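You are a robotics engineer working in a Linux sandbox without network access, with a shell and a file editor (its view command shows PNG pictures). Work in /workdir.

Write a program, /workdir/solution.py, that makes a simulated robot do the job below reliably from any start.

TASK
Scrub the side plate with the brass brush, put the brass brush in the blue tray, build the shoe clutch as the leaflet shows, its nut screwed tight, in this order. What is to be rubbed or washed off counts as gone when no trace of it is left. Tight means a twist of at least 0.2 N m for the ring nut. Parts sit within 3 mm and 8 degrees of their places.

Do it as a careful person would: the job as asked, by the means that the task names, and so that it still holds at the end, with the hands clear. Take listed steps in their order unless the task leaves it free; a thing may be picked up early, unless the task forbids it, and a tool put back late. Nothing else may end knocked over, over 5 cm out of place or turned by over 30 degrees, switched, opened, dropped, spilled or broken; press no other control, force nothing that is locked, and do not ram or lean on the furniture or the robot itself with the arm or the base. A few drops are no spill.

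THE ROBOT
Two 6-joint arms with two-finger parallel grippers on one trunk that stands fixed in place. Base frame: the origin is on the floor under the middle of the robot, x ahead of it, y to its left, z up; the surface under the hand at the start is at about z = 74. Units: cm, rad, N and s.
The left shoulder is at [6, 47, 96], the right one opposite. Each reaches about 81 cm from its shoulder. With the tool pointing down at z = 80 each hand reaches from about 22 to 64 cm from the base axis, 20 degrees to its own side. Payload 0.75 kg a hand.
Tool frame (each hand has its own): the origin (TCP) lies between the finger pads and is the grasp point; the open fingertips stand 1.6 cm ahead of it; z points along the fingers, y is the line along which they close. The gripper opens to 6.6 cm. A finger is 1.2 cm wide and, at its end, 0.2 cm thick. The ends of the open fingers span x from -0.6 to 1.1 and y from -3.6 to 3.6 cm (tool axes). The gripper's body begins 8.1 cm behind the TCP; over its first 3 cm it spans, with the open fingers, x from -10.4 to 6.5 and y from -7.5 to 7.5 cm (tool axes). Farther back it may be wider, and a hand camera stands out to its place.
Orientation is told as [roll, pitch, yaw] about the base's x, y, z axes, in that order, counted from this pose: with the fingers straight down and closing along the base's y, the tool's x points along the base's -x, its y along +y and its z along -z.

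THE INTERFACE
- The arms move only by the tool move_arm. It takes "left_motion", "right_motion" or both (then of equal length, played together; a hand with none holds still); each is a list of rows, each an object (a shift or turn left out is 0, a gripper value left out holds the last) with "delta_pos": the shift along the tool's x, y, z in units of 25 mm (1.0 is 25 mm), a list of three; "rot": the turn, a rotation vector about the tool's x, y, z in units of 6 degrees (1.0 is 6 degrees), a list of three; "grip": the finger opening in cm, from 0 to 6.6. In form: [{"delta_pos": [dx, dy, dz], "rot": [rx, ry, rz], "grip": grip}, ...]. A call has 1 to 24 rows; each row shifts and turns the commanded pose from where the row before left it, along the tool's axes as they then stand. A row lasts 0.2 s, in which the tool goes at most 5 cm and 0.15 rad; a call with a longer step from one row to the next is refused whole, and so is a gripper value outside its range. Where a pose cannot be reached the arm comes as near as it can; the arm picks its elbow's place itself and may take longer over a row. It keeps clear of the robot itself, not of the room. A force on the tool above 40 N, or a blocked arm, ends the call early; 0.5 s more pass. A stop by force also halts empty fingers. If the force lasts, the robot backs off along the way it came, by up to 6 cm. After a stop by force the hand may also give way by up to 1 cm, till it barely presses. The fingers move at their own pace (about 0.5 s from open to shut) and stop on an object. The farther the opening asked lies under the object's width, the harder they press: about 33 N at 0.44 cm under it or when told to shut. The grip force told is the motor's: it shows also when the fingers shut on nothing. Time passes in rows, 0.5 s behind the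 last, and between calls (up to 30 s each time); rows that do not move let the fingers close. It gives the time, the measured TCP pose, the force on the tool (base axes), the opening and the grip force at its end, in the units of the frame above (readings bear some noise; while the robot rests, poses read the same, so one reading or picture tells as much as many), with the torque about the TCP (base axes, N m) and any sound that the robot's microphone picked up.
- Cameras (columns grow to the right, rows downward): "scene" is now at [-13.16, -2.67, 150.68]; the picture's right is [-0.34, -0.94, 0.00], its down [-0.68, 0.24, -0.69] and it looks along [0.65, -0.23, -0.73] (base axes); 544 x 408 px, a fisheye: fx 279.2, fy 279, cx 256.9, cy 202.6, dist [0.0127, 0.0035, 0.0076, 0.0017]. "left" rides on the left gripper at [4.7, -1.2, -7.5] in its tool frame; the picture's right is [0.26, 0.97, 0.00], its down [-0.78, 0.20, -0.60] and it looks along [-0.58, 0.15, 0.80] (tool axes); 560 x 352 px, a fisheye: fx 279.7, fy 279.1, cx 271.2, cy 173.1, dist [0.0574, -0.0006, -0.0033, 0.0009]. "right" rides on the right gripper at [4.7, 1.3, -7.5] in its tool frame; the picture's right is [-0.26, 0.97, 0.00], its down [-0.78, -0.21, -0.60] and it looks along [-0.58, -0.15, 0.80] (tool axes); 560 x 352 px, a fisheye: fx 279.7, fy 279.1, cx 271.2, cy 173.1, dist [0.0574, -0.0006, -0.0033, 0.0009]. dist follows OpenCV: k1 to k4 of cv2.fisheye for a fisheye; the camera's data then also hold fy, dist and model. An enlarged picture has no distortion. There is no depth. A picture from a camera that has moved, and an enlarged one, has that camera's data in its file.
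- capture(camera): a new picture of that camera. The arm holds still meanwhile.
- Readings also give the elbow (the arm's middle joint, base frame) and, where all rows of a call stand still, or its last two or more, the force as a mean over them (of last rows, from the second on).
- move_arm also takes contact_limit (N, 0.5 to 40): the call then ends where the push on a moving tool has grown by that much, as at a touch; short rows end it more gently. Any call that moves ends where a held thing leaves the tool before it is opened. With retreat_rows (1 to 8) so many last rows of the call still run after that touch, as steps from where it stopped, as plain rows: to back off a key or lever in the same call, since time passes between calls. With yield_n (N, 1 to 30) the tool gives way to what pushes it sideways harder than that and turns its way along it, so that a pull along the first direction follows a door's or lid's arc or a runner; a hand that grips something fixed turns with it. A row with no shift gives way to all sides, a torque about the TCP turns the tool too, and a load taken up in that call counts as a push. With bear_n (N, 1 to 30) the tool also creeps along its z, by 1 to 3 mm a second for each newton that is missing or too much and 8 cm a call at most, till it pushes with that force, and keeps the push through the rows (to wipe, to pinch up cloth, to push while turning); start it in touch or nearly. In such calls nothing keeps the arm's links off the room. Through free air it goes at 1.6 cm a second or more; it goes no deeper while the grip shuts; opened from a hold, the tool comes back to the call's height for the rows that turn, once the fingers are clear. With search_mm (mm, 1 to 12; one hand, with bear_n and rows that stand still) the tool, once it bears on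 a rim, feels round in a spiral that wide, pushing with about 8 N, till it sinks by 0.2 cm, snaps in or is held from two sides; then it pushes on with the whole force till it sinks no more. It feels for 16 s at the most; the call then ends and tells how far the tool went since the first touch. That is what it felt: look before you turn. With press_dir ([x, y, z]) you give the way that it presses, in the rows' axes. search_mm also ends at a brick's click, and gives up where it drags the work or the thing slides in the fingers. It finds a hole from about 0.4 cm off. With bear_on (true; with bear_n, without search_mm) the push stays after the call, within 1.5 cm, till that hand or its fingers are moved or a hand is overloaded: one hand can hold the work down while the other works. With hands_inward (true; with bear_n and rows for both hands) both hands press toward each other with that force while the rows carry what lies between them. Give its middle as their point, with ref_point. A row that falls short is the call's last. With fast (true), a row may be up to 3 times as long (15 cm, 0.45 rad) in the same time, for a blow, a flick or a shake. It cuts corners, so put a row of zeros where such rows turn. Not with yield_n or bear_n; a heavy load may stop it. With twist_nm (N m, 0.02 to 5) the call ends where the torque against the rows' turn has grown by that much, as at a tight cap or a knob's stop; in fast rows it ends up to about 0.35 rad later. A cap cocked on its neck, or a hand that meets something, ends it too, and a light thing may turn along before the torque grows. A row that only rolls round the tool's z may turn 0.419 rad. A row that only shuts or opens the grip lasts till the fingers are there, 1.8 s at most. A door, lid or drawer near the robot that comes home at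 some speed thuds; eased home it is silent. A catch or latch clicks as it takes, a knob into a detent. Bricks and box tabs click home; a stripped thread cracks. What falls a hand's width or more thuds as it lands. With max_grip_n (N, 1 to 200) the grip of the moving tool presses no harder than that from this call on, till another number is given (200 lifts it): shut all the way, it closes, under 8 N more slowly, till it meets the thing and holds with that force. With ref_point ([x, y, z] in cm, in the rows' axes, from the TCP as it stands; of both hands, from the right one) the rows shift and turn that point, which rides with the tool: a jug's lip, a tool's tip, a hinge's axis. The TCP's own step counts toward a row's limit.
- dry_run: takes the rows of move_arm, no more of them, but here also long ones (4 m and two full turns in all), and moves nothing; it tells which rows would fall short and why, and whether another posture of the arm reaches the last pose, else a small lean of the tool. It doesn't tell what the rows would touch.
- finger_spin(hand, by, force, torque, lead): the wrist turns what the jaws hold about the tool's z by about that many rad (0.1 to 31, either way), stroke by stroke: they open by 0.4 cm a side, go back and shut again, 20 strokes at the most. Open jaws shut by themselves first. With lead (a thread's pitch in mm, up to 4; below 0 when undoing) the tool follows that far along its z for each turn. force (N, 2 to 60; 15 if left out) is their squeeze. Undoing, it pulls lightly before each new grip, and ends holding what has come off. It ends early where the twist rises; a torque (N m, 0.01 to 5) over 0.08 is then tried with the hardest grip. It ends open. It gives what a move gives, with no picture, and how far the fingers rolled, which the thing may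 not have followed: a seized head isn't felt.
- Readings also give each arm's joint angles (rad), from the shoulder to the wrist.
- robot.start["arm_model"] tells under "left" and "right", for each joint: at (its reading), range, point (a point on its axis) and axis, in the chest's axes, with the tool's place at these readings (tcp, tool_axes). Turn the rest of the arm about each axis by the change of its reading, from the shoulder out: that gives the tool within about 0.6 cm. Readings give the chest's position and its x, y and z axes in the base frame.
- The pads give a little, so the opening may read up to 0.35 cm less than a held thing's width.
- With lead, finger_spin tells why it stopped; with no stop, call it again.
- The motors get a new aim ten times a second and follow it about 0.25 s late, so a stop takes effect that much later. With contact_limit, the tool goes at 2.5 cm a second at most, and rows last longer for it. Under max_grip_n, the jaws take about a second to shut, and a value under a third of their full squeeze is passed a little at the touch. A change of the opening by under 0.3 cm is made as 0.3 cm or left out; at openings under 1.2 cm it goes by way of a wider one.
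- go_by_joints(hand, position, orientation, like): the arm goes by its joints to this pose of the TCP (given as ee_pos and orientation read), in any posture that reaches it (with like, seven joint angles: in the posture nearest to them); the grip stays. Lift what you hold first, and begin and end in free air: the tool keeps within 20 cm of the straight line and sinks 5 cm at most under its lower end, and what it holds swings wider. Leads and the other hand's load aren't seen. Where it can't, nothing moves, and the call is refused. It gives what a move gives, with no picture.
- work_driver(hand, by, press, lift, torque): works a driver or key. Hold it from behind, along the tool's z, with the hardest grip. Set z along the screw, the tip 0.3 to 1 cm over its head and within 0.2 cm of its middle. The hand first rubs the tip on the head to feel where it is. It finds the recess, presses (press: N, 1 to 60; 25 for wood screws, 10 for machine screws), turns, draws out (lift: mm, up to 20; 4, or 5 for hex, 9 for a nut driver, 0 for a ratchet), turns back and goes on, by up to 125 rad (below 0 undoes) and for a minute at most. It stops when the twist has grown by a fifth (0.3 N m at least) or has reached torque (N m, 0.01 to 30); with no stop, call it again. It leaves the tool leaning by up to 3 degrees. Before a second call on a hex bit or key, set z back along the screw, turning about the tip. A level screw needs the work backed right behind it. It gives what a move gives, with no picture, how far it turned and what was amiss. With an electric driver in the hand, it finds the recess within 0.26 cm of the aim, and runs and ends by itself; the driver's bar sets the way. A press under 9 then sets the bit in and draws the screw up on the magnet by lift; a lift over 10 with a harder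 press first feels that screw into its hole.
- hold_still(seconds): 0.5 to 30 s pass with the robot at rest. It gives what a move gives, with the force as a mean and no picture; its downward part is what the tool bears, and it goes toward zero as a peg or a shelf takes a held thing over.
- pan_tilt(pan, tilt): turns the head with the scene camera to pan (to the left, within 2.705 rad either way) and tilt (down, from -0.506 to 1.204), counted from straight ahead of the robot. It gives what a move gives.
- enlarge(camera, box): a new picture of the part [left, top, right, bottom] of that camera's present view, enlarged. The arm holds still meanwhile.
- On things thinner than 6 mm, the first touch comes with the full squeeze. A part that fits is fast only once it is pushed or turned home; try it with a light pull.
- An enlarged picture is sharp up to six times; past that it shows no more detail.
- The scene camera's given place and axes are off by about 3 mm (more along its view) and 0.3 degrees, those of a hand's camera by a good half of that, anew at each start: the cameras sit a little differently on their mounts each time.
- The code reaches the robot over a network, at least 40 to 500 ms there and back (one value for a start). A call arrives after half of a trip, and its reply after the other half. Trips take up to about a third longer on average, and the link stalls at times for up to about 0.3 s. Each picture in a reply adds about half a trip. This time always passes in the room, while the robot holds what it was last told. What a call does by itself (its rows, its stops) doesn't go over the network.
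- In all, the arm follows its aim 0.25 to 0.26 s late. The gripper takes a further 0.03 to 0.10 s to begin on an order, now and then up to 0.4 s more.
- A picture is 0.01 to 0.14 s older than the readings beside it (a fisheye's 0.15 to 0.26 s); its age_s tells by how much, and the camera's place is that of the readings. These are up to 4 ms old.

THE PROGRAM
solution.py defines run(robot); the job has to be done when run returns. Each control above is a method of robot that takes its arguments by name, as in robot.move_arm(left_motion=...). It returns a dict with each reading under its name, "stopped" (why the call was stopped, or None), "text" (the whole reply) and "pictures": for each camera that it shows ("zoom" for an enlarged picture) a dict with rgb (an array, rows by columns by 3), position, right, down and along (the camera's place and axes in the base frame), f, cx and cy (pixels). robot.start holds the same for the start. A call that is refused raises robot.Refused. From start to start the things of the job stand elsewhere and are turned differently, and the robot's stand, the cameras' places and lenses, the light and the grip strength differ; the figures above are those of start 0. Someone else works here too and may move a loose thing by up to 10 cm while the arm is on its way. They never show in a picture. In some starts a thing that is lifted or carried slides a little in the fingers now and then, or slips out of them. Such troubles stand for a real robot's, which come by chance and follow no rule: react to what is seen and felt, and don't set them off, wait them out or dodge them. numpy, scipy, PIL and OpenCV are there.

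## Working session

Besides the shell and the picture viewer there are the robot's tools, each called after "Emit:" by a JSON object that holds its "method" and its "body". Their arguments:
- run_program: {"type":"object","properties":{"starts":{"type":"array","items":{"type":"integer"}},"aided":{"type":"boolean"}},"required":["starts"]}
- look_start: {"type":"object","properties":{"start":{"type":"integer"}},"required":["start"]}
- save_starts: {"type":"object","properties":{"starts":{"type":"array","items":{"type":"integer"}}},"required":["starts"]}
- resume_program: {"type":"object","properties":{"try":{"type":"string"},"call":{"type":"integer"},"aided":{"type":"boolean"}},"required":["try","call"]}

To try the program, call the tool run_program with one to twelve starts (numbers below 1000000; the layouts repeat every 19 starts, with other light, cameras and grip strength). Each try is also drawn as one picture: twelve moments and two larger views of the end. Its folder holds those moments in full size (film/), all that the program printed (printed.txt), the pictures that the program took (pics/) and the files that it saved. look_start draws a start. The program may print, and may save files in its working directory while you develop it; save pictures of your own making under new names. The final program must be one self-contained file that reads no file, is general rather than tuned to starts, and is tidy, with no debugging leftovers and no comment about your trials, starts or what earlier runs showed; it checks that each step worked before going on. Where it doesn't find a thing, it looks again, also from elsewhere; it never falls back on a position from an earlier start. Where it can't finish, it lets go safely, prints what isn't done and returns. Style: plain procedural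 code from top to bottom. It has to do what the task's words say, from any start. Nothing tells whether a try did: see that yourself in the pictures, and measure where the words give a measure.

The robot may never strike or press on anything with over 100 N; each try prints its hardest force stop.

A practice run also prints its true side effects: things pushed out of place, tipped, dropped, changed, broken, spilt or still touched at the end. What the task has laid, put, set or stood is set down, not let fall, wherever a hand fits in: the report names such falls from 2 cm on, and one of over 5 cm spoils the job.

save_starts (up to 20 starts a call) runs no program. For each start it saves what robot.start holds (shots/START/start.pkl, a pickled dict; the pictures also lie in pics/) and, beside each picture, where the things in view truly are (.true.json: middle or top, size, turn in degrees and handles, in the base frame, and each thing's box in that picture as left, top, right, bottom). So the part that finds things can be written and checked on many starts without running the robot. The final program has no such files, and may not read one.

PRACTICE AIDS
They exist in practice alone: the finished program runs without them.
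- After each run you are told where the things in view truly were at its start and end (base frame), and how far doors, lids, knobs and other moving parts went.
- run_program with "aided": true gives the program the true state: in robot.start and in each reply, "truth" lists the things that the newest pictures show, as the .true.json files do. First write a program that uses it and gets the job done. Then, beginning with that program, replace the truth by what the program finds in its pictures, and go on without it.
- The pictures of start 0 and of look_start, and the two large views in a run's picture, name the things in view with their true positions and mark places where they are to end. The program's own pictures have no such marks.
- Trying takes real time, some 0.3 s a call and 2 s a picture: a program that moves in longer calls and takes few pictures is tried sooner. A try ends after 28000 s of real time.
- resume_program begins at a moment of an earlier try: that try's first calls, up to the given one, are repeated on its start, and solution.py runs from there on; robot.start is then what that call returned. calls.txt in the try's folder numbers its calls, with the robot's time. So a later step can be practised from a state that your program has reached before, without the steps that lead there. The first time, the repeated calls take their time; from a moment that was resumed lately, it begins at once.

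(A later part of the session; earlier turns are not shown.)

```bash
cd /workdir && cat src/i_build.py src/y_main.py; cat log_tail.py build.py ed.py
```

```text
# ---------------------------------------------------------------- building the clutch

SHAFT_STEP, THREAD_PITCH, NUT_OPENING = 8.04, 0.175, 4.6
TIGHT = 0.25  # N m


def at_height(goal, z):
    return raised_by(goal, pose_of("holder")[2, 3] + z - goal[2, 3])


def misfit(name, goal):
    """How far beside and how far above their places the holes of a part are, at the worst."""
    holes = HOLES[world[name][0]["name"]]
    error = apply(pose_of(name), holes) - apply(goal, holes)
    return norm(error[:, :2], axis=1).max(), error[:, 2].max()


def hover(robot, hand, goal, look, tolerance):
    """Bring the load to a pose in free air, correcting by sight till its holes are in line."""
    for _ in range(5):
        settle(robot, hand, load_to(hand, goal))
        look()
        if misfit(arms[hand]["holds"], goal)[0] < tolerance:
            break


def sink(robot, hand, goal, look):
    """Lower the load straight down, then if need be toward the goal and harder. Gives whether it went down."""
    name = arms[hand]["holds"]
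    for extra in (0.0, 0.3):
        aim = raised_by(goal, -extra) if extra else raised_by(pose_of(name), (goal - pose_of(name))[2, 3])
        follow(robot, hand, straight(tool_pose(hand), load_to(hand, aim), 0.35))
        look()
        if misfit(name, goal)[1] < 0.3:
            return True
    return False


def slip_over(robot, hand, goal, top, depth, look, tolerance=0.07):
    """Bring the holes of the load over pins that end at height top, and so deep onto them."""
    for _ in range(4):
        hover(robot, hand, at_height(goal, top + 0.4), look, tolerance)
        if sink(robot, hand, at_height(goal, top - depth), look):
            return
        follow(robot, hand, [raised_by(tool_pose(hand), 0.5)])
    raise Failed(f"the {arms[hand]['holds']} does not go on")


def approach_holder(robot, hand, goal):
    travel(robot, hand, viewpoint(hand, load_to(hand, goal)))
    look_at(robot, hand, "holder", 2.5)
    travel(robot, hand, load_to(hand, goal))
    look_at(robot, hand, "holder", 0.8)


def check_seat(robot, hand, name, seat):
    """Look whether a part that was let go lies in its seat, and count it as built if so."""
    count_as_built(name, seat)
    picture = hand_picture(robot, hand, middle_of("holder"), 7)
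    seen, _ = fit(picture, world["holder"][0], [pose_of("holder")], 0.8, (), (0.5, 0.05))
    count_as_loose(name)
    picture = seen_from(picture, pose_of("holder") @ inverse(seen) @ camera_pose(picture))
    world[name] = (LOOSE[name], see_thing(picture, hand, name, 0.8))
    beside, above = misfit(name, seat)
    if beside > 0.2 or above > 0.2:
        raise Failed(f"the {name} lies {beside:.1f} cm beside and {above:.1f} cm above its seat")
    count_as_built(name, seat)


def fit_shoe(robot, name):
    hand, goal = fetch(robot, name, [raised_by(seat, 0.6) for seat in seats_for(name)], GRASPS["shoe"], 3.0)

    def look():
        look_at(robot, hand, "holder")

    approach_holder(robot, hand, at_height(goal, PIN_TOP + 1.3))
    slip_over(robot, hand, goal, PIN_TOP, 0.7, look)
    if not any(sink(robot, hand, goal, look) for _ in range(3)):
        raise Failed(f"the {name} does not go on its second pin")
    let_go(robot, hand, 0.7)
    check_seat(robot, hand, name, at_height(goal, DISC_TOP))


def fit_plate(robot):
    """Bring the tipped plate over the shaft and onto the pin beside the fingers; let go, it drops on the others."""
    hand, seat = fetch(robot, "plate", [on_holder(SHAFT_TOP + 1, a) for a in (0, 120, 240)], GRASPS["plate"], 0.5)
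    outward = unit(apply(seat @ inverse(arms[hand]["in_hand"]), TIP) * [1, 1, 0] - seat[:3, 3] * [1, 1, 0])
    pin = max(apply(seat, HOLES["plate"]), key=lambda hole: hole @ outward)
    goal = turned_about(seat, pin, rad(PLATE_TIP) * np.cross(UP, outward))

    def look():
        look_at(robot, hand, "holder")

    approach_holder(robot, hand, at_height(goal, SHAFT_TOP + 1.5))
    hover(robot, hand, at_height(goal, SHAFT_TOP + 0.8), look, 0.3)
    go(robot, hand, load_to(hand, at_height(goal, PIN_TOP + 2)))
    look()
    slip_over(robot, hand, goal, PIN_TOP + (goal - seat)[2, 3], 0.5, look)
    let_go(robot, hand, 0.7)
    check_seat(robot, hand, "plate", at_height(seat, PLATE_SEAT))


def fit_drum(robot):
    """The drum hides the shaft from the hand that holds it, so the other hand watches from the side."""
    hand, goal = fetch(robot, "drum", [on_holder(DRUM_SEAT, a) for a in range(0, 360, 10)], GRASPS["drum"], 9.0)
    watcher = other(hand)

    def look(reach=0.6):
        check_load(hand)
        picture = hand_picture(robot, watcher, middle_of("drum"), 9)
        arms[hand]["in_hand"] = inverse(tool_pose(hand)) @ see_thing(picture, watcher, "drum", reach)
        carry_along(hand)

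    aim_camera(robot, watcher, middle_of("holder") + 3 * UP, rad(20), 29)
    for reach in (3.0, 0.4):
        look_at(robot, watcher, "holder", reach)
    travel(robot, hand, load_to(hand, at_height(goal, SHAFT_TOP + 3)))
    look(2.5)
    slip_over(robot, hand, goal, SHAFT_TOP + 0.2, 1.2, look, 0.12)
    for z in (SHAFT_STEP - 1.0, DRUM_SEAT + 1.8, DRUM_SEAT):
        if not any(sink(robot, hand, at_height(goal, z), look) for _ in range(3)):
            break
    let_go(robot, hand)
    check_seat(robot, watcher, "drum", goal)


def fit_nut(robot):
    """Set the nut on the end of the shaft, till it rests on the thread."""
    goals = [on_holder(THREAD_TOP + NUT_HEIGHT / 2, a) @ posed_at(NUT, O, way) for a in range(0, 360, 10) for way in (UPRIGHT, OVERTURNED)]
    hand, goal = fetch(robot, "nut", goals, GRASPS["nut"], 2.5)
    if goal[2, 2] < 0:
        flip = posed_at(NUT, NUT["middle"], OVERTURNED)
        goal, arms[hand]["in_hand"] = goal @ flip, arms[hand]["in_hand"] @ flip
        carry_along(hand)

    def look():
        look_at(robot, hand, "holder")

    approach_holder(robot, hand, at_height(goal, SHAFT_TOP + 1.6))
    slip_over(robot, hand, goal, SHAFT_TOP, 0.7, look)
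    let_go(robot, hand)
    check_seat(robot, hand, "nut", goal)


def fit_next_part(robot):
    wanted = [name for name in LOOSE if name not in built and seats_for(name)]
    name = min(wanted, key=lambda name: norm(middle_of(name) - middle_of("holder")) if name in world else np.inf)
    search_for(robot, name)
    if name in SHOES and name not in built:
        fit_shoe(robot, name)
    elif name not in built:
        {"plate": fit_plate, "drum": fit_drum, "nut": fit_nut}[name](robot)


def longest_stroke(nut):
    """The hand and grasp that can turn the nut farthest at one go, and the nut's yaw at both ends."""
    yaws, strokes = rad(np.arange(-270, 270, 3)), []
    poses = np.array([frame(nut[:3, 3], rot_z(yaw)) for yaw in yaws])
    things = things_near(nut[:3, 3], 30, but=["nut"])
    for hand, (grasp, _, _) in itertools.product(HANDS, pinches(0.7 * UP, polar(1, 0), 0, (33, 40, 45, 50, 55))):
        fingers, body = hand_gaps(poses @ grasp, OPEN, things)
        elbow = joints_for(hand, as_read(hand, poses @ grasp))[:, 2]
        free = (joint_room(hand, poses @ grasp) > 0.03) & (elbow > 0.6) & (fingers > 0.2) & (body > 1.5)
        for is_free, run in itertools.groupby(range(len(yaws)), free.__getitem__):
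            run = list(run)[:50]
            if is_free and len(run) > 5:
                strokes.append((len(run) - 10 * grasp[2, 2] - 10 * (grasp[2, 0] > 0), hand, grasp, yaws[run[-1]], yaws[run[0]]))
    if not strokes:
        raise Failed("no hand can turn the nut")
    return max(strokes, key=lambda stroke: stroke[0])[1:]


def turn_nut_down(robot, heights):
    """Turn the nut stroke by stroke about its own axis till it is tight, noting its height after each stroke."""
    hand, grasp, first, last = longest_stroke(on_holder(NUT_SEAT))
    arm, advance, errors = arms[hand], THREAD_PITCH * (first - last) / (2 * np.pi), {}

    def tool(yaw, rise=0.0):
        return frame(on_holder(heights[-1] + rise)[:3, 3], rot_z(yaw)) @ grasp

    def swing(yaw, rise):
        """The way round the nut from here to one end of the stroke; the arm's error differs from end to end."""
        arm.update(errors.get(yaw, {}))
        start, end = arm["read"] @ inverse(grasp), as_read(hand, tool(yaw, rise)) @ inverse(grasp)
        count = rows_between(start, end, swing=0.135)
        return [as_true(hand, between(start, end, k / count) @ grasp) for k in range(1, count + 1)]

    def look(yaw=None):
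        look_at(robot, hand, "holder", 0.6 if yaw in errors else 2.0)
        if yaw is not None:
            errors[yaw] = dict(offset=arm["offset"], twist=arm["twist"])

    park(robot, other(hand))
    travel(robot, hand, backed_off(tool(first), 3.0), NUT_OPENING)
    look()
    go(robot, hand, tool(first, 0.8))
    look(first)
    move(robot, hand, swing(last, 0.8))
    look(last)
    strokes_at_seat = 0
    for stroke in range(int(2.5 / advance)):
        move(robot, hand, swing(first, 0.0))
        for _ in range(3):
            look(first)
            if norm((tool_pose(hand) - tool(first))[:3, 3]) < 0.2:
                break
            follow(robot, hand, [tool(first)])
        set_grip(robot, hand, 0)
        if not 2.2 < arm["width"] < 3.1:
            raise Failed(f"the fingers shut to {arm['width']:.1f} cm on the nut")
        arm.update(holds="nut", in_hand=inverse(grasp), taken_at=tool(first))
        near_seat = heights[-1] < NUT_SEAT + 0.25
        free = follow(robot, hand, swing(last, -advance - 0.1), twist_nm=TIGHT if near_seat else 2 * TIGHT)
        resists = "twist" in arm["stop"] or "torque" in arm["stop"]
        look(last if free else None)
        heights.append((pose_of("nut") - pose_of("holder"))[2, 3])
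        if stroke * advance > 0.4 and min(heights[-3:]) > THREAD_TOP - 0.1:
            raise Failed("the nut does not take the thread")
        arm["holds"] = None
        set_grip(robot, hand, NUT_OPENING)
        strokes_at_seat += heights[-1] < NUT_SEAT + 0.1
        if heights[-1] < NUT_SEAT + 0.1 and (resists or strokes_at_seat * advance > 0.3):
            return let_go(robot, hand, 0.4)
    raise Failed("the nut does not come down on the drum")


def screw_nut(robot):
    """While it is turned the nut counts as loose; after a trouble it stays so unless it has taken the thread."""
    heights = [built["nut"][1][2, 3]]
    count_as_loose("nut")
    try:
        turn_nut_down(robot, heights)
        done.add("tightening")
    finally:
        if np.median(heights[-3:]) < THREAD_TOP - 0.15:
            if hand_with("nut"):
                arms[hand_with("nut")]["holds"] = None
            count_as_built("nut", on_holder(np.median(heights[-3:])))
# ---------------------------------------------------------------- the job

STEPS = (("scrubbing the side plate", scrub_plate, lambda: "scrubbing" in done),
         ("putting the brush in the tray", stow_brush, brush_is_in_tray),
         ("fitting the parts", fit_next_part, lambda: len(built) == 6),
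         ("screwing the nut tight", screw_nut, lambda: "tightening" in done))


def steps_left():
    return [(title, step) for title, step, is_done in STEPS if not is_done()]


def get_ready(robot):
    for hand in HANDS:
        move(robot, hand, by_joints(hand, tool_pose(hand), park_pose(hand)), OPEN)
        if arms[hand]["calibration"] < 0.8:
            calibrate_camera(hand, robot.capture(camera=hand)["pictures"][hand])
    robot.pan_tilt(pan=0.03, tilt=0.9)
    head["lens"] = robot.capture(camera="scene")["pictures"]["scene"]


def clear_hands(robot):
    for hand in HANDS:
        free_hand(robot, hand)
    for hand in HANDS:
        park(robot, hand)


def run(robot):
    """Look over the bench and do the first step that is not done, again and again; after a trouble, clear the hands first."""
    wake_arms(robot)
    troubles, went_well = 0, True
    for _ in range(40):
        try:
            if not head:
                get_ready(robot)
            if not went_well:
                clear_hands(robot)
            if not hand_with("brush"):
                for hand in HANDS:
                    park(robot, hand)
                survey(robot)
            if not steps_left() or troubles > 15:
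                break
            steps_left()[0][1](robot)
            went_well = True
            for arm in arms.values():
                arm["tried"].clear()
        except (Failed, robot.Refused) as trouble:
            print("Trouble:", trouble)
            troubles, went_well = troubles + 1, False
    else:
        with contextlib.suppress(Failed, robot.Refused):
            clear_hands(robot)
    if scrubbing["owed"].any() and "scrubbing" in done:
        print("Not sure: the side plate may still show a trace of rust.")
    print("Not done: " + ", ".join(title for title, _ in steps_left()) + "." if steps_left() else "The job is done.")
# ---- development only
import pickle, time as _time, os as _os
_LOG = open("log.txt", "w"); _N = [0, 0.0]; _T = []
np.set_printoptions(precision=2, suppress=True, linewidth=200)
def say(*a):
    print(f"[{_N[0]} {_N[1]:.0f}]", *a, file=_LOG, flush=True)
class Spy:
    def __init__(s, r): s.r = r; s.start = r.start; s.Refused = r.Refused; s.last = r.start
    def __getattr__(s, n):
        def call(**k):
            rep = getattr(s.r, n)(**k); _N[0] += 1; _N[1] = rep.get("t", _N[1])
            if "left_ee_pos" in rep: s.last = rep
            if n in ("enlarge", "capture"): _T[:] = rep.get("truth") or []
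            odd = [l for l in rep["text"].split("\n") if not l.startswith(("left_", "right_", "t:", "chest", "head pan", "truth", "stops so far", "stopped in row")) and "joints allow" not in l and n not in ("enlarge", "capture")]
            if rep.get("stopped") or odd: say("  !", n, rep.get("stopped"), " | ".join(odd)[:400])
            return rep
        return call
def _state(): return dict(arms={h: {k: v for k, v in a.items() if k != "lens"} for h, a in arms.items()}, world={n: (t["name"], p) for n, (t, p) in world.items()}, built={n: (t["name"], p) for n, (t, p) in built.items()})
_zoom = zoom
def zoom(robot, camera, lens, point, radius):
    p = _zoom(robot, camera, lens, point, radius); p["n"] = _N[0]
    q = {k: v for k, v in p.items() if k != "rgb"}; q["jpg"] = cv2.imencode(".jpg", p["rgb"], [1, 97])[1]
    with open("looks.pkl", "ab") as f: pickle.dump(dict(n=_N[0], camera=camera, pic=q, state=_state(), truth=list(_T)), f)
    return p
_fit = fit
def fit(picture, thing, guesses, reach, *a, **k):
    pose, q = _fit(picture, thing, guesses, reach, *a, **k)
    g = min(guesses, key=lambda g: norm(g - pose))
    if "mask" in picture: say("    fit", thing["name"], f"q{q:.2f}", "d", apply(pose, thing["middle"]) - apply(g, thing["middle"]), "r", np.degrees(turn_vector(pose @ inverse(g))).round(1), len(guesses))
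    with open("looks.pkl", "ab") as f: pickle.dump(dict(fit=picture.get("n"), name=thing["name"], pose=inverse(camera_pose(picture)) @ pose, q=q), f)
    return pose, q
_follow = follow
def follow(robot, hand, path, opening=None, **o):
    a = arms[hand]; w0 = a["way"].copy(); s = tool_pose(hand); ok = _follow(robot, hand, path, opening, **o); T = tool_pose(hand)
    dq = (joints_for(hand, a["read"]) - joints_for(hand, as_read(hand, path[-1]))) * 1000
    say("  move", hand[0], len(path), "to", path[-1][:3, 3], "by", path[-1][:3, 3] - s[:3, 3], "err", T[:3, 3] - path[-1][:3, 3], "dq", " ".join(f"{d:.0f}{'*' if x != y else ''}" for d, x, y in zip(dq, w0, a["way"])), "F", np.round(robot.last[hand + "_contact_force"]), f"w{a['width']:.2f} e{joints_for(hand, a['read'])[2]:.2f} tz{robot.last[hand + '_torque'][2]:.2f} g{robot.last[hand + '_grip_force']:.1f}", "" if ok else "STOP")
    return ok
def _traced(name, show=None):
    f = globals()[name]
    def g(*a, **k):
        say(name, *[x for x in a if isinstance(x, (str, float, int))]); t = _time.process_time()
        try: r = f(*a, **k)
        except Failed as e: say(name, "FAILED", e); raise
        if show: say("   ->", name, show(a, r), f"cpu{_time.process_time() - t:.1f}")
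        return r
    globals()[name] = g
def _pit(T): return f"p{np.degrees(np.arccos(-T[2, 2])):.0f}{'f' if T[2, 0] > .1 else ''}"
_traced("plan_move", lambda a, r: "none" if not r[1] else f"{r[1]} merit {r[0]:.2f} {_pit(pose_of(a[0]) @ r[2]['pose'])}>{_pit(r[3] @ r[2]['pose'])} to {r[3][:3, 3]} yaw {np.degrees(yaw_of(r[3])):.0f} goal {r[4]}")
_traced("survey", lambda a, r: {n: (middle_of(n).round(1).tolist(), round(np.degrees(lean_of(pose_of(n))))) for n in world if n not in ("surroundings",)})
_traced("take", lambda a, r: f"w {arms[a[1]]['width']} of {a[3]['width']} in hand d {apply(arms[a[1]]['in_hand'] @ a[3]['pose'], TIP) - TIP} r {np.degrees(turn_vector(arms[a[1]]['in_hand'] @ a[3]['pose'])).round(1)}")
_traced("longest_stroke", lambda a, r: f"{r[0]} {_pit(r[1])} {np.degrees(r[2:])}")
_traced("plan_hand_over", lambda a, r: f"merit {r[0]:.2f} " + (f"{r[1][0]} at {r[1][2][:3, 3]} goal {r[2] is not None}" if r[1] else ""))
_traced("rusty_sectors", lambda a, r: r.astype(int))
_traced("scrub_sector", lambda a, r: r)
for _n in ("put_down", "let_go", "check_seat", "slip_over", "sink", "approach_holder", "hand_over", "set_aside", "free_hand", "look_from_hand", "find_on_holder", "fit_shoe", "fit_plate", "fit_drum", "fit_nut"): _traced(_n)
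_correct = correct_hand
def correct_hand(hand, T):
    _correct(hand, T); a = arms[hand]; say("    hand", hand[0], "off", a["offset"], "twist", np.degrees(turn_vector(a["twist"])).round(1), "band", (a["band"] * 1000).round())
_misfit = misfit
def misfit(name, goal):
    r = _misfit(name, goal); holes = HOLES[world[name][0]["name"]]
    say("    misfit", f"z{goal[2, 3] - BOARD_Z:.2f}", *(apply(pose_of(name), holes) - apply(goal, holes)), "r", np.degrees(turn_vector(pose_of(name) @ inverse(goal))).round(1))
    return r
def truth(*names): return [(t["name"][:12], t.get("centre"), t.get("yaw"), t.get("tilt")) for t in _T if any(n in t["name"] for n in names) and "centre" in t and "board" not in t["name"]]
_look_at = look_at
def look_at(robot, hand, fixture, reach=0.4):
    _look_at(robot, hand, fixture, reach)
    if "drum" in built and "nut" in world and fixture == "holder": say("    NUT", f"z{pose_of('nut')[2, 3] - BOARD_Z:.2f}", truth("nut", "drive"))
def _step(f):
    def g(robot):
        say("=====", f.__name__)
        try: f(robot); say("OK", f.__name__)
        except Exception as e: say("FAILED STEP", f.__name__, repr(e)); raise
    return g
STEPS = tuple((t, _step(f), d) for t, f, d in STEPS)
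_run = run
def after(robot): pass
def before(robot): pass
def run(robot):
    robot = Spy(robot); before(robot); _run(robot); say("END", steps_left()); after(robot)
import glob,sys
src=''.join(open(f).read() for f in sorted(glob.glob('/workdir/src/[a-y]_*.py')))
for f in sys.argv[1:]: src+='\n'+open(f).read()
open('/workdir/solution.py','w').write(src.rstrip()+'\n')
print(len(src.split('\n')),'lines')
def sub(f,a,b,n=1):
    f=f if '/' in f else '/workdir/src/'+f
    s=open(f).read(); assert a in s,(f,a); open(f,'w').write(s.replace(a,b,n))
def cut(f,first,nxt,new):
    f='/workdir/src/'+f; s=open(f).read(); a=s.index(first); b=s.index(nxt,a+1) if nxt else len(s); open(f,'w').write(s[:a]+new+s[b:])
```

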